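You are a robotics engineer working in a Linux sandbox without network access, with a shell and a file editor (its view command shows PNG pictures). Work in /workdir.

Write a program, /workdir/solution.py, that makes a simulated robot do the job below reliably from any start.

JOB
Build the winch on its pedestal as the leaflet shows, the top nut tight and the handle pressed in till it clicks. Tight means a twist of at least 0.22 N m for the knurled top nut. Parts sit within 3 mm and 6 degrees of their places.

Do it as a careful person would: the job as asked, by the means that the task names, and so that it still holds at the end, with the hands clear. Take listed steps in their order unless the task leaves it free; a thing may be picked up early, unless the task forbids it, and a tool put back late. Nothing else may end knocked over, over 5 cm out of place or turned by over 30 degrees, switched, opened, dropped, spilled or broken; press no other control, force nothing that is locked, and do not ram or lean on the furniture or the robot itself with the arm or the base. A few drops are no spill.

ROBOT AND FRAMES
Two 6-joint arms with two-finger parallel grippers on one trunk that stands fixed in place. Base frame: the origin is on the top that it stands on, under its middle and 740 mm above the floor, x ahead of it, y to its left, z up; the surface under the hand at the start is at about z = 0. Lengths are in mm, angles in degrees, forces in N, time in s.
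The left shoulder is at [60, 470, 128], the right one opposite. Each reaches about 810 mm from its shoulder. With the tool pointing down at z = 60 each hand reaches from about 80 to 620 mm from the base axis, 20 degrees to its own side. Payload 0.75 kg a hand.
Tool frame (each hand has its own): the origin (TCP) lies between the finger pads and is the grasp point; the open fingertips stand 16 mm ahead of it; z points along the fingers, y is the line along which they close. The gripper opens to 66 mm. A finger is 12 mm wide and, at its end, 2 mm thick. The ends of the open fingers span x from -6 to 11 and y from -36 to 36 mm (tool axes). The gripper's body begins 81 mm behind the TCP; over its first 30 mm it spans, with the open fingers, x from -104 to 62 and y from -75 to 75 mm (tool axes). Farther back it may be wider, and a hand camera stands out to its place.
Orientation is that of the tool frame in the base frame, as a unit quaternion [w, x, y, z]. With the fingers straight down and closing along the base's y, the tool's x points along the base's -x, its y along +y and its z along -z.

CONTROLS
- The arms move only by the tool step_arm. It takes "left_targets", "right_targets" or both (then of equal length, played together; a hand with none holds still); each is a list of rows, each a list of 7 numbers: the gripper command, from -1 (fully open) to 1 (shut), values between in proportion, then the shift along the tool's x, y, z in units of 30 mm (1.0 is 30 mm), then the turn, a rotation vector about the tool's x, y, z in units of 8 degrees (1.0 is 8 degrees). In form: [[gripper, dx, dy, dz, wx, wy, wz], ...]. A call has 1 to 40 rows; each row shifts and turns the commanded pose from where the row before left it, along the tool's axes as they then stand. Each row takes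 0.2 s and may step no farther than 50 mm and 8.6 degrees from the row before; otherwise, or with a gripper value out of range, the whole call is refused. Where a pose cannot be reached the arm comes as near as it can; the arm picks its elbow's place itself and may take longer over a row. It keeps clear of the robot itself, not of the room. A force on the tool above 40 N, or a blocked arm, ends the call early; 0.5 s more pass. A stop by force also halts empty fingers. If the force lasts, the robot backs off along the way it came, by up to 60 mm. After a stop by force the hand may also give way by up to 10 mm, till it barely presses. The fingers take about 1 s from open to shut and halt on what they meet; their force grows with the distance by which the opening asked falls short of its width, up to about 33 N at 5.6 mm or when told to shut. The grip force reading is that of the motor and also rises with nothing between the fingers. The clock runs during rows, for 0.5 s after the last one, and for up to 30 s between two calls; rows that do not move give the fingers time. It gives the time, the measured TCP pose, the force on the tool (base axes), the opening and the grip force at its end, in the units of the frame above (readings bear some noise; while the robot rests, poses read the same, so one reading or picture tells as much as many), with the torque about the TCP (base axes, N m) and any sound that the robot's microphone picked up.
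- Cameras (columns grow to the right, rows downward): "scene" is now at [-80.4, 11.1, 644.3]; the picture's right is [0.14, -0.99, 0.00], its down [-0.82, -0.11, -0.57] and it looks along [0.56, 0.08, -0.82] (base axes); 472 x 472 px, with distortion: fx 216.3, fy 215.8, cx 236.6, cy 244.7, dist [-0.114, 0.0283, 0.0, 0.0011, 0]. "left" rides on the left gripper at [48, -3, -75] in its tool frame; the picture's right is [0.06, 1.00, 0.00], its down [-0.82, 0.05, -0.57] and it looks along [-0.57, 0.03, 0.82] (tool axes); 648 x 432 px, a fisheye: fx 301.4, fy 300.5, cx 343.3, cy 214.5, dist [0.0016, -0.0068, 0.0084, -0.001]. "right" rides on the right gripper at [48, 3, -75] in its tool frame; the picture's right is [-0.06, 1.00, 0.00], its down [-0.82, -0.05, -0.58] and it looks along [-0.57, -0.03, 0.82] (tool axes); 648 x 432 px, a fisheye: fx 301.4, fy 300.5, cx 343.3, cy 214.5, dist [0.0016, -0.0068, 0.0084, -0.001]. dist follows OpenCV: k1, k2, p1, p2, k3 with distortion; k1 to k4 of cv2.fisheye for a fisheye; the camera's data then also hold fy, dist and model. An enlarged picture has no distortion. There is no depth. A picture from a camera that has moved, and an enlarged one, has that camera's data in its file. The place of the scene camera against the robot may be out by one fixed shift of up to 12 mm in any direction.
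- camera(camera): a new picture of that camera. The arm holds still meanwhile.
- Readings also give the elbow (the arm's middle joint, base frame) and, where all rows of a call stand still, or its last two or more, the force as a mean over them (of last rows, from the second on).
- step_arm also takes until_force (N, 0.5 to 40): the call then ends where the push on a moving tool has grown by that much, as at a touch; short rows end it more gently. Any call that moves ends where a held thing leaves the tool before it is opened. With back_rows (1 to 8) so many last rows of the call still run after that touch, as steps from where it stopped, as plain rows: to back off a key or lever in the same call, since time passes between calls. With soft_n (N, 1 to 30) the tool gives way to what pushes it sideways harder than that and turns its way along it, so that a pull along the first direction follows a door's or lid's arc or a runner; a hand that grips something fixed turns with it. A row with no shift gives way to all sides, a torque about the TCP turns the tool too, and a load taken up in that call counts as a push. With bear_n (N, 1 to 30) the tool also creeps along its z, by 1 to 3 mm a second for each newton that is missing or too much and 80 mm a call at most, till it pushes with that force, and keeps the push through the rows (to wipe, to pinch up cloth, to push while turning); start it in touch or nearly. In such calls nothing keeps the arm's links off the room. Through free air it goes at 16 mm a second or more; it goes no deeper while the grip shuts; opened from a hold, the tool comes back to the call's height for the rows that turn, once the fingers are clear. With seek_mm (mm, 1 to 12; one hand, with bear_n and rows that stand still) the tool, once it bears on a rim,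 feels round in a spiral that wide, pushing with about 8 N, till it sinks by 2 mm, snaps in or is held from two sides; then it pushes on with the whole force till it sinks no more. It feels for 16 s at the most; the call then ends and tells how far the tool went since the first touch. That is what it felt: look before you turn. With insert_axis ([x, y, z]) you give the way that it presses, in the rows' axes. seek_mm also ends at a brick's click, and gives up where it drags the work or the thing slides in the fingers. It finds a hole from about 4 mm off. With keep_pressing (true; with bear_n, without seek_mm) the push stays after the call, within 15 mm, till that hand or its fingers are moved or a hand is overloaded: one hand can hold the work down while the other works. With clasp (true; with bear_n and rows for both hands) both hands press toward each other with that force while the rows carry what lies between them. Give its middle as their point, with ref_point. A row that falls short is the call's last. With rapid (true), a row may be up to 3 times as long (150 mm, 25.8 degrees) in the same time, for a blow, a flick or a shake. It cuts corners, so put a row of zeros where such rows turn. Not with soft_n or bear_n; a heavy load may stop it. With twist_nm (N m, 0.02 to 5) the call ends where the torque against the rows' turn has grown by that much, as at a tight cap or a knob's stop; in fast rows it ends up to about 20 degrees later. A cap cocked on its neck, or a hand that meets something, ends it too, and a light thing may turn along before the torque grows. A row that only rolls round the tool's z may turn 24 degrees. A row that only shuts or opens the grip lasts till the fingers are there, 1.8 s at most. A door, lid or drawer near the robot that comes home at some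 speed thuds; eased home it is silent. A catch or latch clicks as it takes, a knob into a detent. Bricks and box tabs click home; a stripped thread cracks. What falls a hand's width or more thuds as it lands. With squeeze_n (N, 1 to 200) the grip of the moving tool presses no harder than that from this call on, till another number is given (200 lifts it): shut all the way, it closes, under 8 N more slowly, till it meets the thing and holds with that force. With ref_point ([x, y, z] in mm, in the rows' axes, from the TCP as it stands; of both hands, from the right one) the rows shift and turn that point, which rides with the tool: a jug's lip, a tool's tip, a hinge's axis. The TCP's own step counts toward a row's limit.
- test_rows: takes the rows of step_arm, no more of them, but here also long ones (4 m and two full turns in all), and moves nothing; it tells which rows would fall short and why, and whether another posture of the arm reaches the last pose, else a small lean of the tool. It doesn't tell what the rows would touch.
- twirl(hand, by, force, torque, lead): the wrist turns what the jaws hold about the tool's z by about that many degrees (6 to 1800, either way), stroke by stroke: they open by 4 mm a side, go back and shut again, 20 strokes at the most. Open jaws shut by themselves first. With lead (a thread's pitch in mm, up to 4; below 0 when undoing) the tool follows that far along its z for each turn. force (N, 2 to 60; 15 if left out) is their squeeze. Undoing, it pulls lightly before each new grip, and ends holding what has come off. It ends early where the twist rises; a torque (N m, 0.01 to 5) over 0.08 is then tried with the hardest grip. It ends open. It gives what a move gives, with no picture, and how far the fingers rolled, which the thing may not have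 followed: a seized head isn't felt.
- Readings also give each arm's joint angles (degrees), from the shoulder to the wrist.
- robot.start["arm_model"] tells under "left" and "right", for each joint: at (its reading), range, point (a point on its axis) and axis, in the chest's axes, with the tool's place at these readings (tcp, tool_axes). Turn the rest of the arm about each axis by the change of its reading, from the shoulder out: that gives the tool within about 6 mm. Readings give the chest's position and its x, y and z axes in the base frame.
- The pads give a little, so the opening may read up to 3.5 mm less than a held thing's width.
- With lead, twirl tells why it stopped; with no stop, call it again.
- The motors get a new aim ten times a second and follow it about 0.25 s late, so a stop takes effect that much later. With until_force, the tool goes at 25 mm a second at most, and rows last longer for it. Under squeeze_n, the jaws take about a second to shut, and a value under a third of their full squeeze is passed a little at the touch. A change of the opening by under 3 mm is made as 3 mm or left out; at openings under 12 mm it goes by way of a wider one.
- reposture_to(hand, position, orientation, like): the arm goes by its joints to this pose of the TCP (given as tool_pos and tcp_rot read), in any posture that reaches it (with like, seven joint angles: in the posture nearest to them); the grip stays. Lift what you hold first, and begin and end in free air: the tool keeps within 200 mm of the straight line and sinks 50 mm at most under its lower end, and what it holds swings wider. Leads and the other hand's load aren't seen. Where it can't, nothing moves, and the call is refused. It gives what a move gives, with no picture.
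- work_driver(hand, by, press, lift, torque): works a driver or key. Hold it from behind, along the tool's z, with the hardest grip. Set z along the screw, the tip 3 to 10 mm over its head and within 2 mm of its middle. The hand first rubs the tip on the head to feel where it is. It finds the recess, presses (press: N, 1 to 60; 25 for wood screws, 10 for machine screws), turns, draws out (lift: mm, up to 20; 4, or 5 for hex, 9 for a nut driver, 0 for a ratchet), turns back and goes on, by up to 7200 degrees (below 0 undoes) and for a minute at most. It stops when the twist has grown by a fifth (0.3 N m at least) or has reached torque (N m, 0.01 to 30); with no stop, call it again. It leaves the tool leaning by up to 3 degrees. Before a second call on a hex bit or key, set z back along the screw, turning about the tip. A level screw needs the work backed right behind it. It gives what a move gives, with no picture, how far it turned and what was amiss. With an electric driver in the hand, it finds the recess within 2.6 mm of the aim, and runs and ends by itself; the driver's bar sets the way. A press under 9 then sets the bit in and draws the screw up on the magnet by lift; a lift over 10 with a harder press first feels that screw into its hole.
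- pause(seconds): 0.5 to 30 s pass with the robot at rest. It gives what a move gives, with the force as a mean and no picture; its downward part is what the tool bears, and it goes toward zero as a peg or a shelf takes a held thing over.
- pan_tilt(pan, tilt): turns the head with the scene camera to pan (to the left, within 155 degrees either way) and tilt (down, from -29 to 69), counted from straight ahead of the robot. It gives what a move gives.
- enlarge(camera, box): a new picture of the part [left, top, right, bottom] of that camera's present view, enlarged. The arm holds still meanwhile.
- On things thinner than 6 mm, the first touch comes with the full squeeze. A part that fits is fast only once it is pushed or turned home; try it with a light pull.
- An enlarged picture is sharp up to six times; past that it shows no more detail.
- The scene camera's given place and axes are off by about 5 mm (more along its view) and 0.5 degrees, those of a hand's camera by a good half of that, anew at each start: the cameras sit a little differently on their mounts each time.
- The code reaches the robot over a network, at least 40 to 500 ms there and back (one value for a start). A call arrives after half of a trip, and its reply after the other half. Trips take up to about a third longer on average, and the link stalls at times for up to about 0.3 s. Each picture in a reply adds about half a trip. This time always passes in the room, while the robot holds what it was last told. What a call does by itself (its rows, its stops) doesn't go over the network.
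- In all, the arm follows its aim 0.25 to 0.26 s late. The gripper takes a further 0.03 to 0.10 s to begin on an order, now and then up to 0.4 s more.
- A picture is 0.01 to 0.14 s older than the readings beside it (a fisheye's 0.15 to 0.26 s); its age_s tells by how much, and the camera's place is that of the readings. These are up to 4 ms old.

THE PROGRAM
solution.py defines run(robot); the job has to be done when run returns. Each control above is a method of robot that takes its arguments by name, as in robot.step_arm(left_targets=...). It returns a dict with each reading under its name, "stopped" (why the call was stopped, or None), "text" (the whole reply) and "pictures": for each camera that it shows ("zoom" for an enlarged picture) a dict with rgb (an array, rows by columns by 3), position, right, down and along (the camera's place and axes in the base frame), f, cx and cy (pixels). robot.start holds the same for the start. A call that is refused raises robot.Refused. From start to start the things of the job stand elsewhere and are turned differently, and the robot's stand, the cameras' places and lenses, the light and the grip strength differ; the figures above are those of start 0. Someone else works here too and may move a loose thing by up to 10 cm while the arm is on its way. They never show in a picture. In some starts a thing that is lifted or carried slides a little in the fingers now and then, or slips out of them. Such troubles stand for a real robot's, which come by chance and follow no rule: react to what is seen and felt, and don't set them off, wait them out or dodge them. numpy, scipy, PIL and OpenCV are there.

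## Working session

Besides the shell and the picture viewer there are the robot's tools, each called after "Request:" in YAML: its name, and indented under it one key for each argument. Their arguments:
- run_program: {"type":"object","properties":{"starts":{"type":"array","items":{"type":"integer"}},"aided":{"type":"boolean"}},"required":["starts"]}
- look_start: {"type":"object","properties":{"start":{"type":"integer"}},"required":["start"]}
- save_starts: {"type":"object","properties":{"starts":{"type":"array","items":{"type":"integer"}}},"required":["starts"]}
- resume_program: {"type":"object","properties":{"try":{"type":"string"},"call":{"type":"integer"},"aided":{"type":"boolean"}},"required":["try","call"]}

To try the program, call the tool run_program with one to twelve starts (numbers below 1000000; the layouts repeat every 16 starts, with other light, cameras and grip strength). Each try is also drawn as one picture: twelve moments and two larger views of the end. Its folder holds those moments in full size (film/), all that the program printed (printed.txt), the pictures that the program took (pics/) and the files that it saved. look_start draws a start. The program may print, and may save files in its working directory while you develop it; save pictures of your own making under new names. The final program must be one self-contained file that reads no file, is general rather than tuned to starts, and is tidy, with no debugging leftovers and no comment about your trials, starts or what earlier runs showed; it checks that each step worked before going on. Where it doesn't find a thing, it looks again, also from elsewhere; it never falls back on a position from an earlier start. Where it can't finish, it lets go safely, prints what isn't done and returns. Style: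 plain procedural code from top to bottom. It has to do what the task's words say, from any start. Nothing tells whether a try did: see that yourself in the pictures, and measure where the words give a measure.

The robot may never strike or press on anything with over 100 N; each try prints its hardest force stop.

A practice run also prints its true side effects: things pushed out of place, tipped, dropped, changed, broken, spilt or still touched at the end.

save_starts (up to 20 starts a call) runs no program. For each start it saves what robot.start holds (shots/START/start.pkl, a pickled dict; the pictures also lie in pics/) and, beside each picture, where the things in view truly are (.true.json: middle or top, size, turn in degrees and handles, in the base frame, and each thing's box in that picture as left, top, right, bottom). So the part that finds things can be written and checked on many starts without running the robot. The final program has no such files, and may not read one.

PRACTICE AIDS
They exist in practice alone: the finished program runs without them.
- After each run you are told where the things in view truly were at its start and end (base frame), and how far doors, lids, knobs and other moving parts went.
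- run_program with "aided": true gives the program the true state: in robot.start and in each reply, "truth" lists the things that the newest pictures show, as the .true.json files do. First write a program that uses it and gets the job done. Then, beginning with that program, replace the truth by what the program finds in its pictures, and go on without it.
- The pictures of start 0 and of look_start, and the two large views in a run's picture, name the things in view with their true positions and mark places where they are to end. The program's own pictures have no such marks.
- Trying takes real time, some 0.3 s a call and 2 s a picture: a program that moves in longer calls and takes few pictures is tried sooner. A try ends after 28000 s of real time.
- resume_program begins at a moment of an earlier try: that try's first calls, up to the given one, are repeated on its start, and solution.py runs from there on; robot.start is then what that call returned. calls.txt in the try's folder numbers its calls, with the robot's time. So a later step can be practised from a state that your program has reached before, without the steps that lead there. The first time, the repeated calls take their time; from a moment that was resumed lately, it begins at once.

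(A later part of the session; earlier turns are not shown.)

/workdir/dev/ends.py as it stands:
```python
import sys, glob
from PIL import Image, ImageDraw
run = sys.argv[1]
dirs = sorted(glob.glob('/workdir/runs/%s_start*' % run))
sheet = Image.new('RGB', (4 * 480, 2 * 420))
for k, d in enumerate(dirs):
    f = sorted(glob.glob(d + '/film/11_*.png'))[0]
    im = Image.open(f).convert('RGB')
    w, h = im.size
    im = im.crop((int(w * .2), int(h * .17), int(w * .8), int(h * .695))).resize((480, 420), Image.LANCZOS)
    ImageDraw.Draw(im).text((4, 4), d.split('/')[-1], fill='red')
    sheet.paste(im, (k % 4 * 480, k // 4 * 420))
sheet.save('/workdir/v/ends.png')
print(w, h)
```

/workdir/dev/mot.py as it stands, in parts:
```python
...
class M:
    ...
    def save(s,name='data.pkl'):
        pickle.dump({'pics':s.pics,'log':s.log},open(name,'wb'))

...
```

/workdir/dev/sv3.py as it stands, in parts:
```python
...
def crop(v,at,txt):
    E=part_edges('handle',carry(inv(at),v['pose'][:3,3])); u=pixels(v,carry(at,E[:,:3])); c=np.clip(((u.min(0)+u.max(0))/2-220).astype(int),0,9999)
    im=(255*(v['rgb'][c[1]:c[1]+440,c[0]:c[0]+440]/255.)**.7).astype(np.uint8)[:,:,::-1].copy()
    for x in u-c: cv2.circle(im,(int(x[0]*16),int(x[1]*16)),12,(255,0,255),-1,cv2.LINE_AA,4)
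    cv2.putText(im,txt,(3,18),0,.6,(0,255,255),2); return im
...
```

Request:
run_program:
  starts: [245,248,249,250,251,252,253,254]
  aided: false

```text
start 245: the program ran to its end; ended at 2881 s after 1303 calls; force stops 0; side effects: none; picture: runs/061_start245/film.png
truly, at the start (base frame, mm): gear pin middle [669.0, -297.0, 15.0], turned 116.0 degrees; gear middle [409.0, -248.0, 6.0], turned -153.0 degrees; gear pin middle [413.0, -167.0, 15.0], turned -117.0 degrees; gear middle [525.0, -53.0, 6.0], turned 93.0 degrees; pawl middle [442.0, -138.0, 7.0], turned -68.0 degrees; pawl middle [479.0, -66.0, 7.0], turned -30.0 degrees; pawl middle [289.0, -141.0, 7.0], turned 142.0 degrees; pawl middle [262.0, -347.0, 7.0], turned -31.0 degrees; drum washer middle [495.0, -304.0, 15.0], turned -90.0 degrees; roller cage middle [154.0, -73.0, 12.0], turned 33.0 degrees; roller cage middle [261.0, -246.0, 12.0], turned -55.0 degrees; spacer middle [574.0, -278.0, 5.0], turned 154.0 degrees; drum middle [363.0, 189.0, 50.0], turned -174.0 degrees; deep jaw middle [129.0, 153.0, 17.0], turned -141.0 degrees; stripper ring middle [333.0, 460.0, 5.0], turned 173.0 degrees; flat jaw middle [182.0, 288.0, 8.0], turned 70.0 degrees
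truly, at the end (base frame, mm): gear middle [379.0, 35.0, 43.0], turned 45.0 degrees; pawl middle [350.0, -22.0, 40.0], turned -39.0 degrees; pawl middle [354.0, 3.0, 128.0], turned -95.0 degrees; spacer middle [380.0, 0.0, 86.0], turned -78.0 degrees; drum middle [381.0, 0.0, 76.0], turned 85.0 degrees; deep jaw middle [380.0, -1.0, 134.0], turned 17.0 degrees; stripper ring middle [380.0, -1.0, 145.0], turned -59.0 degrees; flat jaw middle [380.0, 0.0, 158.0], turned 104.0 degrees; feeder arm middle [363.0, 0.0, 170.0], turned -89.0 degrees; spindle middle [380.0, 0.0, 145.0], turned -14.0 degrees; knurled top nut middle [380.0, 0.0, 181.0], turned -19.0 degrees; lock-in handle middle [379.0, -97.0, 252.0], turned -91.0 degrees

start 248: the program ran to its end; ended at 2423 s after 1208 calls; force stops 0; side effects: none; picture: runs/061_start248/film.png
truly, at the start (base frame, mm): gear pin middle [434.0, -210.0, 15.0], turned 99.0 degrees; gear middle [335.0, -80.0, 6.0], turned -84.0 degrees; gear pin middle [213.0, -59.0, 15.0], turned -95.0 degrees; gear middle [350.0, -320.0, 6.0], turned 149.0 degrees; pawl middle [314.0, -162.0, 7.0], turned -128.0 degrees; pawl middle [391.0, -234.0, 7.0], turned -167.0 degrees; pawl middle [283.0, 116.0, 7.0], turned -44.0 degrees; pawl middle [450.0, -91.0, 7.0], turned -72.0 degrees; drum washer middle [494.0, -186.0, 14.0], turned -91.0 degrees; roller cage middle [221.0, 97.0, 12.0], turned 148.0 degrees; roller cage middle [245.0, -119.0, 12.0], turned 93.0 degrees; spacer middle [147.0, -178.0, 5.0], turned 114.0 degrees; drum middle [386.0, 292.0, 50.0], turned -98.0 degrees; deep jaw middle [294.0, 514.0, 17.0], turned 79.0 degrees; stripper ring middle [253.0, 195.0, 5.0], turned 82.0 degrees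; flat jaw middle [94.0, 272.0, 8.0], turned 87.0 degrees
truly, at the end (base frame, mm): gear pin middle [380.0, 65.0, 40.0], turned 94.0 degrees; gear middle [379.0, 135.0, 43.0], turned -112.0 degrees; gear pin middle [380.0, 135.0, 40.0], turned -170.0 degrees; gear middle [380.0, 64.0, 43.0], turned -67.0 degrees; pawl middle [409.0, 122.0, 40.0], turned 141.0 degrees; pawl middle [351.0, 78.0, 40.0], turned -39.0 degrees; pawl middle [407.0, 101.0, 128.0], turned 91.0 degrees; roller cage middle [380.0, 100.0, 69.0], turned 36.0 degrees; roller cage middle [380.0, 100.0, 103.0], turned 15.0 degrees; spacer middle [380.0, 100.0, 86.0], turned 133.0 degrees; drum middle [381.0, 101.0, 76.0], turned 90.0 degrees; deep jaw middle [380.0, 100.0, 134.0], turned 152.0 degrees; stripper ring middle [380.0, 99.0, 145.0], turned -177.0 degrees; flat jaw middle [380.0, 101.0, 158.0], turned 24.0 degrees; feeder arm middle [363.0, 101.0, 170.0], turned -90.0 degrees; spindle middle [380.0, 100.0, 145.0], turned -72.0 degrees
Mishap: the gear is not under the hand.

start 249: the program ran to its end; ended at 2462 s after 1232 calls; force stops 1, the hardest at 41 N; side effects: none; picture: runs/061_start249/film.png
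truly, at the start (base frame, mm): gear pin middle [149.0, -329.0, 15.0], turned 145.0 degrees; gear middle [293.0, -71.0, 6.0], turned -67.0 degrees; gear pin middle [236.0, -2.0, 15.0], turned -79.0 degrees; gear middle [88.0, 50.0, 6.0], turned 179.0 degrees; pawl middle [144.0, 47.0, 7.0], turned -3.0 degrees; pawl middle [389.0, 99.0, 7.0], turned -1.0 degrees; pawl middle [174.0, -183.0, 7.0], turned 47.0 degrees; pawl middle [94.0, -111.0, 7.0], turned -178.0 degrees; drum washer middle [395.0, -204.0, 15.0], turned -90.0 degrees; roller cage middle [-2.0, 175.0, 12.0], turned 152.0 degrees; roller cage middle [141.0, 205.0, 12.0], turned -90.0 degrees; spacer middle [202.0, -241.0, 5.0], turned -47.0 degrees; drum middle [299.0, 341.0, 50.0], turned 116.0 degrees; deep jaw middle [377.0, 564.0, 17.0], turned -50.0 degrees; stripper ring middle [147.0, 283.0, 5.0], turned -96.0 degrees; flat jaw middle [18.0, 276.0, 8.0], turned -14.0 degrees
truly, at the end (base frame, mm): gear pin middle [279.0, 135.0, 40.0], turned 146.0 degrees; gear middle [279.0, 135.0, 43.0], turned -45.0 degrees; pawl middle [310.0, 122.0, 40.0], turned 141.0 degrees; pawl middle [253.0, 101.0, 128.0], turned -90.0 degrees; drum washer middle [280.0, 100.0, 54.0], turned -135.0 degrees; roller cage middle [280.0, 100.0, 69.0], turned 12.0 degrees; drum middle [279.0, 100.0, 76.0], turned 89.0 degrees; deep jaw middle [280.0, 101.0, 134.0], turned 135.0 degrees; stripper ring middle [280.0, 101.0, 145.0], turned 153.0 degrees; flat jaw middle [280.0, 100.0, 158.0], turned 180.0 degrees; feeder arm middle [263.0, 100.0, 170.0], turned -90.0 degrees; spindle middle [280.0, 100.0, 145.0], turned -105.0 degrees; knurled top nut middle [280.0, 100.0, 181.0], turned 144.0 degrees; lock-in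 handle middle [280.0, 3.0, 252.0], turned -90.0 degrees

start 250: the program ran to its end; ended at 2556 s after 1166 calls; force stops 0; side effects: none; picture: runs/061_start250/film.png
truly, at the start (base frame, mm): gear pin middle [574.0, 21.0, 15.0], turned 56.0 degrees; gear middle [103.0, -134.0, 6.0], turned -62.0 degrees; gear middle [201.0, -220.0, 6.0], turned -155.0 degrees; pawl middle [173.0, -144.0, 7.0], turned 62.0 degrees; pawl middle [541.0, 12.0, 7.0], turned 121.0 degrees; pawl middle [243.0, -102.0, 7.0], turned -163.0 degrees; pawl middle [267.0, -152.0, 7.0], turned -20.0 degrees; drum washer middle [495.0, -204.0, 15.0], turned -90.0 degrees; roller cage middle [397.0, -34.0, 12.0], turned 75.0 degrees; roller cage middle [286.0, -40.0, 12.0], turned -14.0 degrees; spacer middle [659.0, -142.0, 5.0], turned -147.0 degrees; drum middle [373.0, 320.0, 50.0], turned -158.0 degrees; deep jaw middle [383.0, 465.0, 17.0], turned -83.0 degrees; stripper ring middle [137.0, 95.0, 5.0], turned 26.0 degrees; flat jaw middle [183.0, 249.0, 8.0], turned -114.0 degrees; feeder arm middle [523.0, -337.0, 5.0], turned 53.0 degrees
truly, at the end (base frame, mm): gear pin middle [381.0, 65.0, 40.0], turned 147.0 degrees; gear middle [380.0, 135.0, 43.0], turned 0.0 degrees; gear middle [381.0, 66.0, 43.0], turned 90.0 degrees; pawl middle [350.0, 78.0, 40.0], turned -39.0 degrees; pawl middle [406.0, 99.0, 128.0], turned 91.0 degrees; pawl middle [410.0, 122.0, 40.0], turned 140.0 degrees; pawl middle [353.0, 100.0, 128.0], turned -90.0 degrees; roller cage middle [380.0, 100.0, 103.0], turned 123.0 degrees; roller cage middle [380.0, 100.0, 69.0], turned 34.0 degrees; drum middle [380.0, 100.0, 76.0], turned 90.0 degrees; deep jaw middle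 [380.0, 101.0, 134.0], turned 173.0 degrees; stripper ring middle [381.0, 101.0, 145.0], turned 68.0 degrees; flat jaw middle [380.0, 100.0, 158.0], turned -167.0 degrees; feeder arm middle [364.0, 100.0, 170.0], turned -90.0 degrees; spindle middle [380.0, 100.0, 145.0], turned -74.0 degrees; knurled top nut middle [380.0, 100.0, 181.0], turned -62.0 degrees
Mishap: the cage is not where it was.

start 251: the program ran to its end; ended at 2164 s after 1200 calls; force stops 0; side effects: none; picture: runs/061_start251/film.png
truly, at the start (base frame, mm): gear pin middle [594.0, -118.0, 15.0], turned -150.0 degrees; gear middle [355.0, -220.0, 6.0], turned 137.0 degrees; gear pin middle [406.0, -64.0, 15.0], turned -59.0 degrees; gear middle [263.0, -294.0, 6.0], turned -3.0 degrees; pawl middle [231.0, 80.0, 7.0], turned -32.0 degrees; pawl middle [182.0, 296.0, 7.0], turned 172.0 degrees; pawl middle [520.0, -24.0, 7.0], turned 174.0 degrees; pawl middle [240.0, 1.0, 7.0], turned 150.0 degrees; drum washer middle [445.0, -154.0, 15.0], turned -90.0 degrees; roller cage middle [211.0, -137.0, 12.0], turned 18.0 degrees; roller cage middle [79.0, 94.0, 12.0], turned 74.0 degrees; spacer middle [224.0, -64.0, 5.0], turned 78.0 degrees; drum middle [351.0, 353.0, 50.0], turned -94.0 degrees; deep jaw middle [340.0, 576.0, 17.0], turned -44.0 degrees; stripper ring middle [190.0, 219.0, 5.0], turned 150.0 degrees; flat jaw middle [45.0, 238.0, 8.0], turned 116.0 degrees
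truly, at the end (base frame, mm): gear middle [330.0, 116.0, 43.0], turned 157.0 degrees; gear middle [330.0, 184.0, 43.0], turned 23.0 degrees; pawl middle [304.0, 150.0, 128.0], turned -90.0 degrees; pawl middle [301.0, 128.0, 40.0], turned -39.0 degrees; pawl middle [360.0, 172.0, 40.0], turned 141.0 degrees; roller cage middle [330.0, 150.0, 69.0], turned 120.0 degrees; roller cage middle [330.0, 150.0, 103.0], turned 104.0 degrees; spacer middle [330.0, 150.0, 86.0], turned 145.0 degrees; drum middle [331.0, 151.0, 76.0], turned -90.0 degrees; deep jaw middle [330.0, 150.0, 134.0], turned 143.0 degrees; stripper ring middle [330.0, 149.0, 145.0], turned 71.0 degrees; flat jaw middle [330.0, 151.0, 158.0], turned 129.0 degrees; feeder arm middle [314.0, 150.0, 170.0], turned -90.0 degrees; spindle middle [330.0, 150.0, 145.0], turned -149.0 degrees; knurled top nut middle [330.0, 150.0, 181.0], turned 58.0 degrees; lock-in handle middle [328.0, 53.0, 252.0], turned -91.0 degrees
Mishap: the deep jaw is not where it was.

start 252: the program ran to its end; ended at 2253 s after 1166 calls; force stops 0; side effects: none; picture: runs/061_start252/film.png
truly, at the start (base frame, mm): gear pin middle [212.0, -218.0, 15.0], turned 6.0 degrees; gear middle [205.0, -91.0, 6.0], turned -28.0 degrees; gear pin middle [506.0, 216.0, 15.0], turned 131.0 degrees; gear middle [148.0, -322.0, 6.0], turned 106.0 degrees; pawl middle [478.0, 125.0, 7.0], turned 125.0 degrees; pawl middle [386.0, -65.0, 7.0], turned 148.0 degrees; pawl middle [373.0, -150.0, 7.0], turned 149.0 degrees; pawl middle [527.0, -183.0, 7.0], turned -75.0 degrees; drum washer middle [445.0, -204.0, 15.0], turned -90.0 degrees; roller cage middle [273.0, -52.0, 12.0], turned 149.0 degrees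; roller cage middle [192.0, 9.0, 12.0], turned -82.0 degrees; spacer middle [333.0, -226.0, 5.0], turned -80.0 degrees; drum middle [350.0, 246.0, 50.0], turned 125.0 degrees; deep jaw middle [258.0, 430.0, 17.0], turned -91.0 degrees; stripper ring middle [145.0, 157.0, 5.0], turned 158.0 degrees; flat jaw middle [189.0, 583.0, 8.0], turned -49.0 degrees
truly, at the end (base frame, mm): gear pin middle [330.0, 65.0, 40.0], turned -34.0 degrees; gear middle [329.0, 135.0, 43.0], turned 45.0 degrees; gear pin middle [330.0, 135.0, 40.0], turned -65.0 degrees; gear middle [330.0, 64.0, 43.0], turned -23.0 degrees; pawl middle [305.0, 100.0, 128.0], turned -90.0 degrees; pawl middle [357.0, 101.0, 128.0], turned 89.0 degrees; pawl middle [359.0, 122.0, 40.0], turned 141.0 degrees; drum washer middle [330.0, 100.0, 54.0], turned -89.0 degrees; roller cage middle [330.0, 100.0, 103.0], turned 155.0 degrees; roller cage middle [330.0, 100.0, 69.0], turned 55.0 degrees; spacer middle [330.0, 100.0, 86.0], turned 48.0 degrees; drum middle [331.0, 100.0, 76.0], turned 91.0 degrees; deep jaw middle [330.0, 100.0, 134.0], turned 97.0 degrees; stripper ring middle [330.0, 100.0, 145.0], turned 45.0 degrees; flat jaw middle [330.0, 101.0, 158.0], turned 152.0 degrees; feeder arm middle [313.0, 101.0, 170.0], turned -90.0 degrees
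Mishap: the pawl is not where it was.
Mishap: the nut slipped out.
Mishap: the handle slipped out.

start 253: the program ran to its end; ended at 2072 s after 1101 calls; force stops 0; side effects: none; picture: runs/061_start253/film.png
truly, at the start (base frame, mm): gear pin middle [508.0, -152.0, 15.0], turned -169.0 degrees; gear middle [317.0, -79.0, 6.0], turned 126.0 degrees; gear pin middle [440.0, -31.0, 15.0], turned 2.0 degrees; gear middle [216.0, -280.0, 6.0], turned -65.0 degrees; pawl middle [224.0, -232.0, 7.0], turned -37.0 degrees; pawl middle [216.0, -4.0, 7.0], turned -52.0 degrees; pawl middle [145.0, -237.0, 7.0], turned -59.0 degrees; pawl middle [170.0, -333.0, 7.0], turned 167.0 degrees; drum washer middle [442.0, -257.0, 15.0], turned -90.0 degrees; roller cage middle [133.0, -8.0, 12.0], turned -158.0 degrees; roller cage middle [360.0, -306.0, 12.0], turned 170.0 degrees; spacer middle [541.0, -321.0, 5.0], turned 173.0 degrees; drum middle [309.0, 367.0, 50.0], turned 7.0 degrees; deep jaw middle [543.0, 384.0, 17.0], turned -179.0 degrees; stripper ring middle [331.0, 238.0, 5.0], turned 159.0 degrees; flat jaw middle [34.0, 268.0, 8.0], turned 54.0 degrees
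truly, at the end (base frame, mm): gear middle [329.0, 85.0, 43.0], turned 45.0 degrees; gear pin middle [330.0, 85.0, 40.0], turned -32.0 degrees; gear middle [330.0, 16.0, 43.0], turned -68.0 degrees; pawl middle [356.0, 49.0, 128.0], turned 88.0 degrees; pawl middle [359.0, 72.0, 40.0], turned 140.0 degrees; pawl middle [304.0, 51.0, 128.0], turned -92.0 degrees; pawl middle [300.0, 29.0, 40.0], turned -39.0 degrees; drum washer middle [330.0, 50.0, 54.0], turned -148.0 degrees; roller cage middle [330.0, 50.0, 103.0], turned 105.0 degrees; roller cage middle [330.0, 50.0, 69.0], turned -100.0 degrees; drum middle [330.0, 50.0, 76.0], turned 88.0 degrees; deep jaw middle [330.0, 50.0, 134.0], turned 141.0 degrees; stripper ring middle [331.0, 50.0, 145.0], turned -111.0 degrees; flat jaw middle [330.0, 50.0, 158.0], turned -105.0 degrees; feeder arm middle [313.0, 50.0, 170.0], turned -90.0 degrees; spindle middle [330.0, 50.0, 145.0], turned -92.0 degrees

start 254: the program ran to its end; ended at 2517 s after 1269 calls; force stops 0; side effects: none; picture: runs/061_start254/film.png
truly, at the start (base frame, mm): gear pin middle [501.0, 93.0, 4.0], turned 170.0 degrees; gear middle [527.0, -77.0, 6.0], turned -149.0 degrees; gear pin middle [273.0, -8.0, 15.0], turned -23.0 degrees; gear middle [274.0, -267.0, 6.0], turned 58.0 degrees; pawl middle [284.0, -454.0, 7.0], turned 63.0 degrees; pawl middle [347.0, -167.0, 7.0], turned -90.0 degrees; pawl middle [405.0, -245.0, 7.0], turned 23.0 degrees; pawl middle [115.0, -70.0, 7.0], turned -101.0 degrees; drum washer middle [495.0, -304.0, 15.0], turned -90.0 degrees; roller cage middle [218.0, -39.0, 12.0], turned 169.0 degrees; roller cage middle [363.0, -455.0, 12.0], turned -42.0 degrees; spacer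 middle [275.0, -135.0, 5.0], turned 104.0 degrees; drum middle [364.0, 193.0, 50.0], turned -80.0 degrees; deep jaw middle [326.0, 346.0, 17.0], turned -84.0 degrees; stripper ring middle [85.0, 175.0, 5.0], turned 173.0 degrees; flat jaw middle [184.0, 338.0, 8.0], turned -104.0 degrees
truly, at the end (base frame, mm): gear pin middle [380.0, -35.0, 40.0], turned -36.0 degrees; gear pin middle [379.0, 35.0, 40.0], turned -102.0 degrees; pawl middle [407.0, -2.0, 128.0], turned 87.0 degrees; drum washer middle [380.0, 0.0, 54.0], turned -122.0 degrees; roller cage middle [380.0, 0.0, 103.0], turned 30.0 degrees; drum middle [380.0, 0.0, 76.0], turned -93.0 degrees; deep jaw middle [380.0, 0.0, 134.0], turned -160.0 degrees; stripper ring middle [380.0, 0.0, 145.0], turned 60.0 degrees; flat jaw middle [380.0, 0.0, 158.0], turned 67.0 degrees; feeder arm middle [363.0, 0.0, 170.0], turned -90.0 degrees; spindle middle [380.0, 0.0, 145.0], turned 31.0 degrees; knurled top nut middle [380.0, 0.0, 181.0], turned -147.0 degrees; lock-in handle middle [381.0, -97.0, 252.0], turned -89.0 degrees
Mishap: the pin slipped out.
```

```bash
cd /workdir && python dev/ends.py 061; grep -n "^def turn_to" -A32 solution.py; grep -n "turn_to" solution.py; grep -n "^def check" -A36 solution.py | sed -n 1,70p
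```

```text
640 400
2345:def turn_to(thing, wanted, tolerance=1.5):
2346-    """Turns a built part till its pictures show that it heads this way on the pedestal."""
2347-    share = KINDS[thing['kind']]['alike'] / 360
2348-    for attempt in range(12):
2349-        angle = wrap((wanted - heading((inv(JOB['pedestal']) @ thing['pose'])[:, 0])) / share) * share
2350-        if abs(angle) < tolerance + 0.12 * attempt:
2351-            return
2352-        confirm(stroke(thing, angle)[0], thing)
2353-    raise Trouble('the %s does not turn to its place' % thing['kind'])
2354-
2355-
2356-def tighten(nut):
2357-    """Screws the nut down, stroke by stroke, till the twist stops the hand and stops it again at once."""
2358-    stops = 0
2359-    for attempt in range(40):
2360-        h, turned, stopped = stroke(nut, -40 if stops else -130, THREAD_LEAD, twist_nm=NUT_TWIST)
2361-        height = max(nut['pose'][2, 3] + THREAD_LEAD * turned / 360, NUT_TIGHT)
2362-        nut['pose'] = shift(0, 0, height - nut['pose'][2, 3]) @ nut['pose']
2363-        stops = stops + 1 if stopped else 0
2364-        if stops > 1 and abs(turned) < 20:
2365-            nut['pose'] = shift(0, 0, NUT_TIGHT - height) @ nut['pose']
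2366-            if inspect(h, nut):
2367-                return
2368-    raise Trouble('the nut does not get tight')
2369-
2370-
2371-# ---------------------------------------------------------------- the steps
2372-
2373-def ways_in(thing, step):
2374-    """The ways in which a hand can put a part in. The drum is turned if its pocket is out of reach."""
2375-    places, carrier = place_options(thing, step), built(step['on'])
2376-    if places or step['on'] != 'drum':
2377-        return places
2345:def turn_to(thing, wanted, tolerance=1.5):
2383:            turn_to(carrier, heading((inv(JOB['pedestal']) @ carrier['pose'])[:, 0]) + angle, 5)
2477:        turn_to(built(kind), step['seat'][3])
2744:            persist(turn_to, built('drum'), DRUM_TURN)
2104:def check_hold(h, thing):
2105-    """Looks with a hand's own camera at how a part sits in its fingers."""
2106-    kind, pads = thing['kind'], inv(ARM[h]['holds']) @ shift(3, 0, 10)
2107-    swing = {'handle': 24, 'spindle': 40, 'drum': 16}.get(kind, 0)
2108-    variants = pads @ about(1, np.arange(-swing, swing + 1, 2)) @ inv(pads)
2109-    if kind == 'gear':
2110-        variants = about(2, np.arange(-10, 12, 2.5))
2111-    gauge_hold(h, thing, [picture_of(h, thing, 6)], [3, 3, 3, 3, 3, 3 if 'alike' in KINDS[kind] else 0.01], 3, variants)
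2112-
2113-
2114-def hand_over(h, thing, plan):
2115-    """Holds a part out and passes it to the other hand."""
2116-    g = OTHER[h]
2117-    travel(h, joints_for(h, plan['meeting'] @ inv(ARM[h]['holds'])))
2118-    check_hold(h, thing)
2119-    offered = dict(thing, pose=pose_of(thing))
2120-    grasp(g, offered, plan['onward'])
2121-    part_with(h, plan['relay'], 'loose')
2122-    hold(g, thing, inv(hand_pose(g)) @ offered['pose'])
2123-    ARM[g]['plan'] = plan['onward']
2124-    open_up(h, plan)
2125-    park(h)
2126-
2127-
2128-def sight_seat(h, step, seat):
2129-    """A seat as this arm sees it from here, measured by the edges round about it."""
2130-    carrier = built(step['on'])
2131-    point = carry(seat, (0, 0, min(step['clear'], POST_TOP - seat[2, 3])))
2132-    around = np.vstack([circle(30, z, point[:2], 12)[:, :3] for z in (point[2] + 5, point[2] - 15)])
2133-    picture = snap(h, carry(inv(camera_pose(h, ARM[h]['q'])), around), 0)
2134-    spread, pivot = [4, 4, 3, 0.5, 0.5, 0.5 if carrier is JOB['base'] else 4], carry(inv(carrier['pose']), point)
2135-    found, share = surest(measure([picture], carrier, spread, search, pivot=pivot) for search in (4, 0))
2136-    if share < 0.35:
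2137-        return seat
2138-    moved = found @ inv(carrier['pose'])
2139-    return shift(*carry(moved, point) - point) @ seat @ about(2, heading(moved[:, 0]))
2140-
```

View /workdir/v/ends.png

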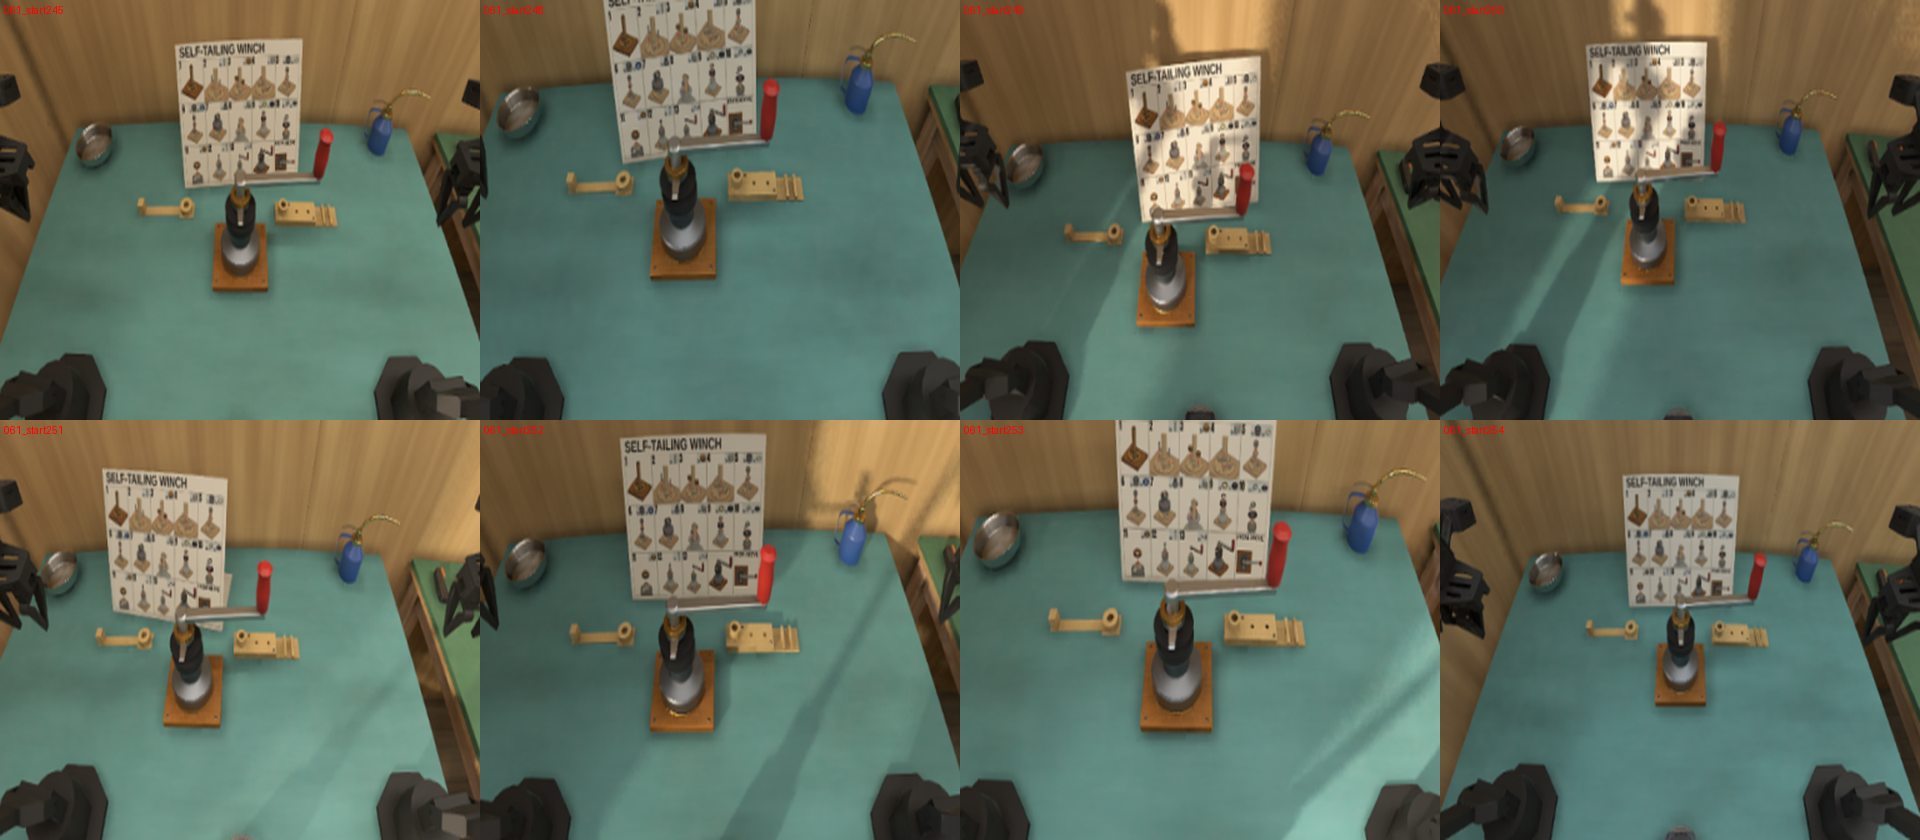

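```bash
cd /workdir && cmp solution.py final_061.keep && python - <<'E'
import glob
from PIL import Image, ImageDraw
sheet=Image.new('RGB',(4*480,3*420))
for k,f in enumerate(sorted(glob.glob('runs/061_start251/film/[01]*.png'))[:12]):
    im=Image.open(f).convert('RGB'); w,h=im.size
    im=im.crop((int(w*.2),int(h*.17),int(w*.8),int(h*.695))).resize((480,420),Image.LANCZOS)
    ImageDraw.Draw(im).text((4,4),f.split('/')[-1],fill='red'); sheet.paste(im,(k%4*480,k//4*420))
sheet.save('v/a.png')
E
grep -v -E "^[0-9]+ [0-9.]+ s (step_arm|enlarge|reposture_to|camera|pan_tilt|pause|test_rows)$" runs/061_start249/calls.txt | head
```

```text
(no output)
```

View /workdir/v/a.png

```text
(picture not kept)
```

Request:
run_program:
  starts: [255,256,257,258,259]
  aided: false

```text
start 255: the program ran to its end; ended at 2400 s after 1304 calls; force stops 0; side effects: none; picture: runs/062_start255/film.png
truly, at the start (base frame, mm): gear pin middle [539.0, 72.0, 15.0], turned -13.0 degrees; gear middle [495.0, 12.0, 6.0], turned -112.0 degrees; gear pin middle [552.0, -175.0, 15.0], turned -176.0 degrees; gear middle [262.0, -164.0, 6.0], turned -155.0 degrees; pawl middle [318.0, -145.0, 7.0], turned -52.0 degrees; pawl middle [263.0, 67.0, 7.0], turned -36.0 degrees; pawl middle [169.0, -198.0, 7.0], turned 98.0 degrees; pawl middle [510.0, -56.0, 7.0], turned 167.0 degrees; drum washer middle [495.0, -304.0, 15.0], turned -90.0 degrees; roller cage middle [476.0, -399.0, 12.0], turned -129.0 degrees; roller cage middle [215.0, -424.0, 12.0], turned -155.0 degrees; spacer middle [235.0, -47.0, 5.0], turned 64.0 degrees; drum middle [353.0, 197.0, 50.0], turned -94.0 degrees; deep jaw middle [407.0, 324.0, 17.0], turned -83.0 degrees; stripper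 ring middle [134.0, 13.0, 5.0], turned 82.0 degrees; flat jaw middle [175.0, 305.0, 8.0], turned -120.0 degrees
truly, at the end (base frame, mm): gear pin middle [380.0, 35.0, 40.0], turned -104.0 degrees; gear middle [381.0, -35.0, 43.0], turned -23.0 degrees; gear middle [379.0, 35.0, 43.0], turned -179.0 degrees; pawl middle [354.0, 0.0, 128.0], turned -91.0 degrees; pawl middle [409.0, 22.0, 40.0], turned 141.0 degrees; pawl middle [350.0, -22.0, 40.0], turned -38.0 degrees; roller cage middle [380.0, 0.0, 103.0], turned -48.0 degrees; roller cage middle [380.0, 0.0, 69.0], turned 51.0 degrees; spacer middle [380.0, 0.0, 86.0], turned 140.0 degrees; drum middle [381.0, 0.0, 76.0], turned -91.0 degrees; deep jaw middle [380.0, 0.0, 134.0], turned -139.0 degrees; stripper ring middle [380.0, 0.0, 145.0], turned 107.0 degrees; flat jaw middle [380.0, 0.0, 158.0], turned 98.0 degrees; feeder arm middle [363.0, 0.0, 170.0], turned -90.0 degrees; spindle middle [380.0, 0.0, 145.0], turned 11.0 degrees; knurled top nut middle [380.0, 0.0, 181.0], turned -147.0 degrees
Mishap: the gear is not under the hand.
Mishap: the gear slipped out.
Mishap: the cage slipped out.
Mishap: the pawl slipped out.

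start 256: the program ran to its end; ended at 2254 s after 1182 calls; force stops 0; side effects: none; picture: runs/062_start256/film.png
truly, at the start (base frame, mm): gear pin middle [648.0, -153.0, 15.0], turned 21.0 degrees; gear middle [524.0, 147.0, 6.0], turned 44.0 degrees; gear pin middle [369.0, -113.0, 15.0], turned 104.0 degrees; gear middle [314.0, -210.0, 6.0], turned 86.0 degrees; pawl middle [565.0, -144.0, 7.0], turned -152.0 degrees; pawl middle [433.0, -264.0, 7.0], turned 112.0 degrees; pawl middle [327.0, -155.0, 7.0], turned 128.0 degrees; pawl middle [283.0, -126.0, 7.0], turned -9.0 degrees; drum washer middle [495.0, -204.0, 15.0], turned -90.0 degrees; roller cage middle [386.0, -222.0, 12.0], turned -104.0 degrees; roller cage middle [632.0, -267.0, 12.0], turned -73.0 degrees; spacer middle [305.0, -289.0, 5.0], turned -46.0 degrees; drum middle [402.0, 284.0, 50.0], turned -89.0 degrees; deep jaw middle [340.0, 459.0, 17.0], turned 14.0 degrees; stripper ring middle [502.0, 48.0, 5.0], turned -38.0 degrees; flat jaw middle [272.0, 290.0, 8.0], turned 169.0 degrees
truly, at the end (base frame, mm): gear pin middle [380.0, 65.0, 40.0], turned 78.0 degrees; gear middle [380.0, 134.0, 43.0], turned 45.0 degrees; gear pin middle [380.0, 135.0, 40.0], turned 112.0 degrees; gear middle [381.0, 65.0, 43.0], turned 0.0 degrees; pawl middle [406.0, 100.0, 128.0], turned 90.0 degrees; pawl middle [350.0, 78.0, 40.0], turned -39.0 degrees; pawl middle [410.0, 122.0, 40.0], turned 141.0 degrees; roller cage middle [380.0, 100.0, 69.0], turned -127.0 degrees; spacer middle [380.0, 100.0, 86.0], turned -177.0 degrees; drum middle [380.0, 99.0, 76.0], turned -91.0 degrees; deep jaw middle [380.0, 100.0, 134.0], turned -105.0 degrees; stripper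 ring middle [380.0, 100.0, 145.0], turned 75.0 degrees; flat jaw middle [380.0, 100.0, 158.0], turned -98.0 degrees; feeder arm middle [363.0, 100.0, 170.0], turned -90.0 degrees; spindle middle [380.0, 100.0, 145.0], turned -179.0 degrees; knurled top nut middle [380.0, 100.0, 181.0], turned 57.0 degrees

start 257: the program ran to its end; ended at 2459 s after 1131 calls; force stops 0; side effects: none; picture: runs/062_start257/film.png
truly, at the start (base frame, mm): gear pin middle [287.0, -99.0, 15.0], turned -4.0 degrees; gear middle [435.0, -32.0, 6.0], turned -163.0 degrees; gear pin middle [470.0, 75.0, 15.0], turned 6.0 degrees; gear middle [123.0, -144.0, 6.0], turned -110.0 degrees; pawl middle [481.0, 21.0, 7.0], turned -35.0 degrees; pawl middle [314.0, 170.0, 7.0], turned -18.0 degrees; pawl middle [362.0, -252.0, 7.0], turned 115.0 degrees; pawl middle [507.0, -26.0, 7.0], turned 158.0 degrees; drum washer middle [445.0, -254.0, 15.0], turned -90.0 degrees; roller cage middle [216.0, -61.0, 12.0], turned -11.0 degrees; roller cage middle [542.0, -284.0, 12.0], turned 161.0 degrees; spacer middle [357.0, -87.0, 5.0], turned 86.0 degrees; drum middle [350.0, 270.0, 50.0], turned -14.0 degrees; deep jaw middle [378.0, 467.0, 17.0], turned -54.0 degrees; stripper ring middle [130.0, 343.0, 5.0], turned 147.0 degrees; flat jaw middle [164.0, 25.0, 8.0], turned 94.0 degrees
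truly, at the end (base frame, mm): gear pin middle [330.0, 15.0, 40.0], turned -12.0 degrees; gear middle [331.0, 14.0, 43.0], turned -67.0 degrees; gear pin middle [330.0, 85.0, 40.0], turned -48.0 degrees; gear middle [329.0, 85.0, 43.0], turned -89.0 degrees; pawl middle [304.0, 49.0, 128.0], turned -91.0 degrees; pawl middle [301.0, 28.0, 40.0], turned -40.0 degrees; pawl middle [359.0, 72.0, 40.0], turned 140.0 degrees; pawl middle [356.0, 50.0, 128.0], turned 89.0 degrees; drum washer middle [330.0, 50.0, 54.0], turned 163.0 degrees; roller cage middle [330.0, 50.0, 103.0], turned -17.0 degrees; spacer middle [330.0, 50.0, 86.0], turned 77.0 degrees; drum middle [330.0, 50.0, 76.0], turned -89.0 degrees; deep jaw middle [330.0, 50.0, 134.0], turned 22.0 degrees; stripper ring middle [331.0, 50.0, 145.0], turned -15.0 degrees; flat jaw middle [330.0, 50.0, 158.0], turned -4.0 degrees; feeder arm middle [313.0, 50.0, 170.0], turned -91.0 degrees

start 258: the program ran to its end; ended at 2388 s after 1269 calls; force stops 0; side effects: none; picture: runs/062_start258/film.png
truly, at the start (base frame, mm): gear pin middle [319.0, -367.0, 15.0], turned 167.0 degrees; gear middle [540.0, -288.0, 6.0], turned -173.0 degrees; gear middle [507.0, -121.0, 6.0], turned -17.0 degrees; pawl middle [272.0, -248.0, 7.0], turned 91.0 degrees; pawl middle [344.0, -246.0, 7.0], turned 6.0 degrees; pawl middle [334.0, -152.0, 7.0], turned -161.0 degrees; pawl middle [250.0, -204.0, 7.0], turned -159.0 degrees; drum washer middle [445.0, -354.0, 15.0], turned -90.0 degrees; roller cage middle [441.0, 31.0, 12.0], turned -104.0 degrees; roller cage middle [139.0, -280.0, 12.0], turned -128.0 degrees; spacer middle [267.0, -442.0, 5.0], turned -159.0 degrees; drum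 middle [299.0, 147.0, 50.0], turned 152.0 degrees; deep jaw middle [610.0, 273.0, 17.0], turned 4.0 degrees; stripper ring middle [88.0, 103.0, 5.0], turned 174.0 degrees; flat jaw middle [146.0, 311.0, 8.0], turned 63.0 degrees; feeder arm middle [134.0, -49.0, 5.0], turned 173.0 degrees
truly, at the end (base frame, mm): gear middle [331.0, -84.0, 43.0], turned 113.0 degrees; roller cage middle [330.0, -49.0, 103.0], turned -16.0 degrees; drum middle [330.0, -49.0, 76.0], turned 87.0 degrees; deep jaw middle [330.0, -49.0, 134.0], turned 35.0 degrees; stripper ring middle [329.0, -49.0, 145.0], turned -104.0 degrees; flat jaw middle [330.0, -50.0, 158.0], turned -80.0 degrees; feeder arm middle [313.0, -50.0, 170.0], turned -90.0 degrees; spindle middle [330.0, -50.0, 145.0], turned -30.0 degrees; knurled top nut middle [330.0, -50.0, 181.0], turned 111.0 degrees; lock-in handle middle [328.0, -147.0, 252.0], turned -91.0 degrees
Mishap: the cage slipped out.
Mishap: the cage is not where it was.

start 259: the program ran to its end; ended at 2285 s after 1175 calls; force stops 0; side effects: none; picture: runs/062_start259/film.png
truly, at the start (base frame, mm): gear pin middle [280.0, -337.0, 15.0], turned -103.0 degrees; gear middle [194.0, -27.0, 6.0], turned 163.0 degrees; gear pin middle [297.0, -362.0, 15.0], turned 86.0 degrees; gear middle [112.0, -277.0, 6.0], turned -21.0 degrees; pawl middle [434.0, -149.0, 7.0], turned -94.0 degrees; pawl middle [313.0, -212.0, 7.0], turned -157.0 degrees; pawl middle [273.0, 43.0, 7.0], turned -75.0 degrees; pawl middle [184.0, -225.0, 7.0], turned 0.0 degrees; drum washer middle [495.0, -304.0, 15.0], turned -90.0 degrees; roller cage middle [505.0, -23.0, 12.0], turned 98.0 degrees; roller cage middle [275.0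, -147.0, 12.0], turned 178.0 degrees; spacer middle [541.0, -396.0, 5.0], turned -115.0 degrees; drum middle [399.0, 168.0, 50.0], turned -88.0 degrees; deep jaw middle [408.0, 297.0, 17.0], turned -95.0 degrees; stripper ring middle [137.0, 46.0, 5.0], turned 179.0 degrees; flat jaw middle [161.0, 338.0, 8.0], turned -104.0 degrees
truly, at the end (base frame, mm): gear middle [380.0, 34.0, 43.0], turned 68.0 degrees; pawl middle [409.0, 22.0, 40.0], turned 140.0 degrees; drum washer middle [380.0, 0.0, 54.0], turned -77.0 degrees; roller cage middle [380.0, 0.0, 103.0], turned 93.0 degrees; drum middle [381.0, 0.0, 76.0], turned -87.0 degrees; deep jaw middle [380.0, 0.0, 134.0], turned 155.0 degrees; stripper ring middle [380.0, 0.0, 145.0], turned 72.0 degrees; flat jaw middle [380.0, 0.0, 158.0], turned 65.0 degrees; feeder arm middle [363.0, 0.0, 170.0], turned -90.0 degrees; spindle middle [380.0, 0.0, 145.0], turned 104.0 degrees; knurled top nut middle [380.0, 0.0, 181.0], turned 31.0 degrees; lock-in handle middle [380.0, -97.0, 252.0], turned -90.0 degrees
```

```bash
cd /workdir && cmp solution.py final_061.keep && for d in runs/061_start* runs/062_start*; do cmp -s solution.py $d/solution.py && echo "$d same file; slips $(grep -c slipped $d/printed.txt); other mishaps $(grep Mishap $d/printed.txt | grep -vc slipped); not done $(grep -c 'Not done\|could not' $d/printed.txt)"; done; grep -n "open(\|pickle\|truth\|#D\|imwrite\|imread" solution.py; grep -n "^NUT_TWIST\|^NUT_TIGHT" solution.py; grep -n -i "click" solution.py; python dev/ends.py 062
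```

```text
runs/061_start245 same file; slips 0; other mishaps 0; not done 0
runs/061_start248 same file; slips 0; other mishaps 1; not done 0
runs/061_start249 same file; slips 0; other mishaps 0; not done 0
runs/061_start250 same file; slips 0; other mishaps 1; not done 0
runs/061_start251 same file; slips 0; other mishaps 1; not done 0
runs/061_start252 same file; slips 2; other mishaps 1; not done 0
runs/061_start253 same file; slips 0; other mishaps 0; not done 0
runs/061_start254 same file; slips 1; other mishaps 0; not done 0
runs/062_start255 same file; slips 3; other mishaps 1; not done 0
runs/062_start256 same file; slips 0; other mishaps 0; not done 0
runs/062_start257 same file; slips 0; other mishaps 0; not done 0
runs/062_start258 same file; slips 1; other mishaps 1; not done 0
runs/062_start259 same file; slips 0; other mishaps 0; not done 0
315:    JOB['clicked'] |= bool(re.search('heard:.*(click|snap)', reply['text']))
1005:               absent=[], margin=MARGINS[0], clicked=False, done=0,
2179:    """The other hand presses on the head of the held handle, harder and harder. Tells whether it clicked."""
2189:    hover, rest, JOB['clicked'] = arm['aim'], arm['force'][2], False
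2193:        if stopped or JOB['clicked'] or arm['force'][2] - rest > (20 if on_rim else 42):
2197:    return JOB['clicked']
640 400
```

View /workdir/v/ends.png

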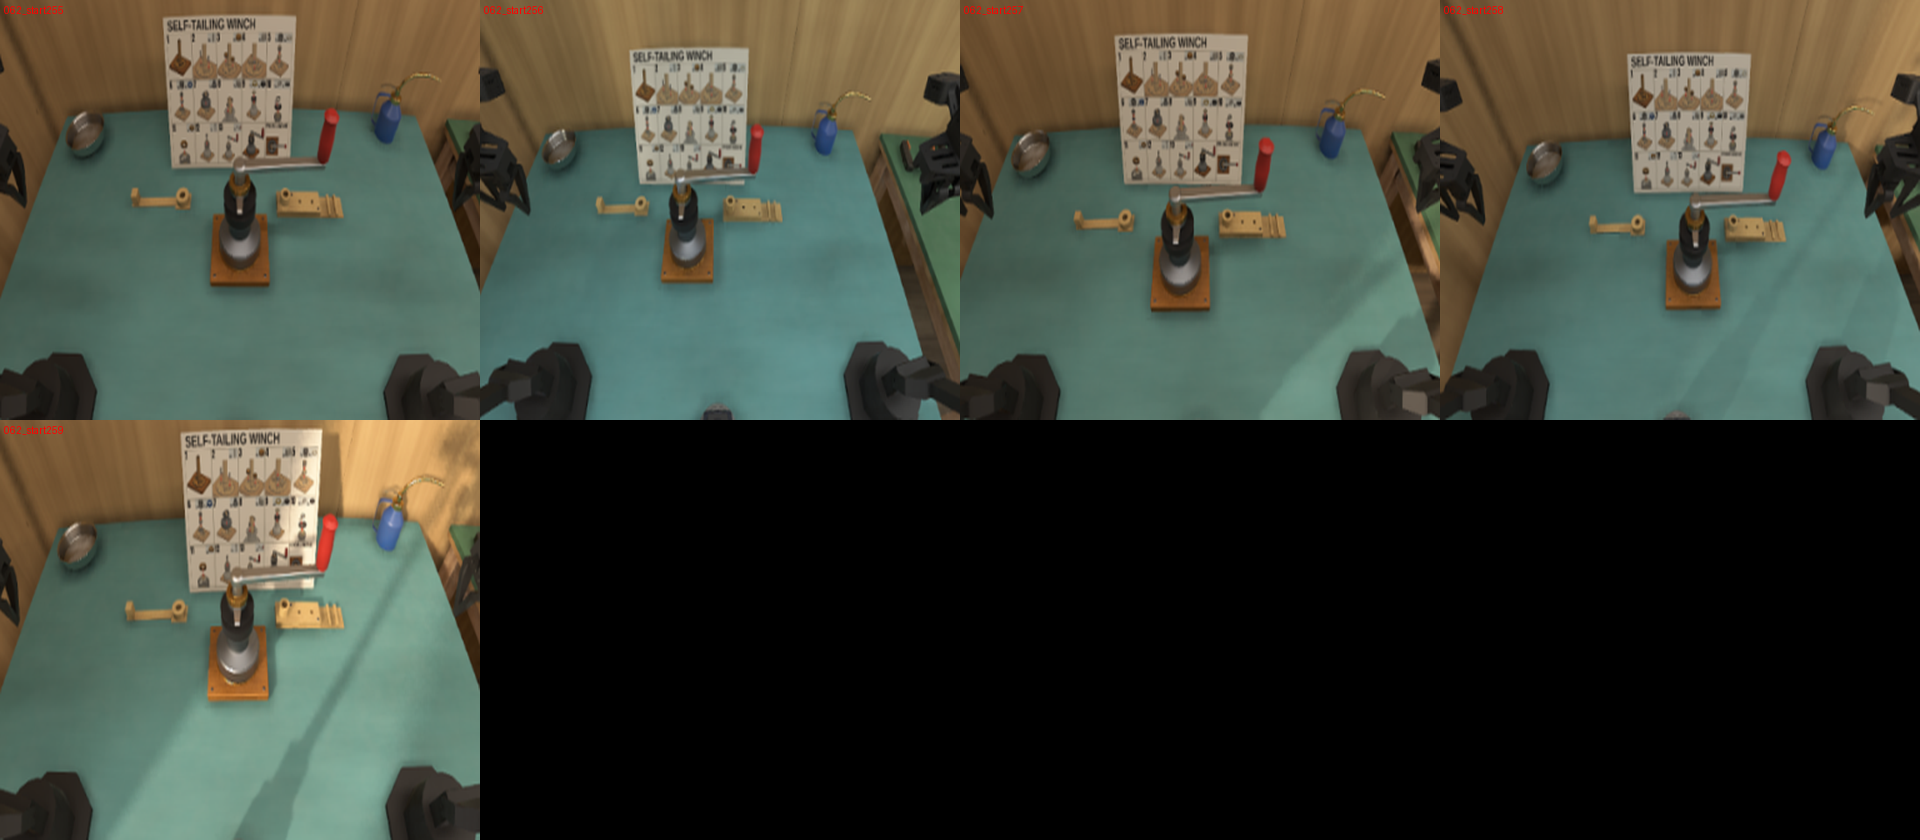

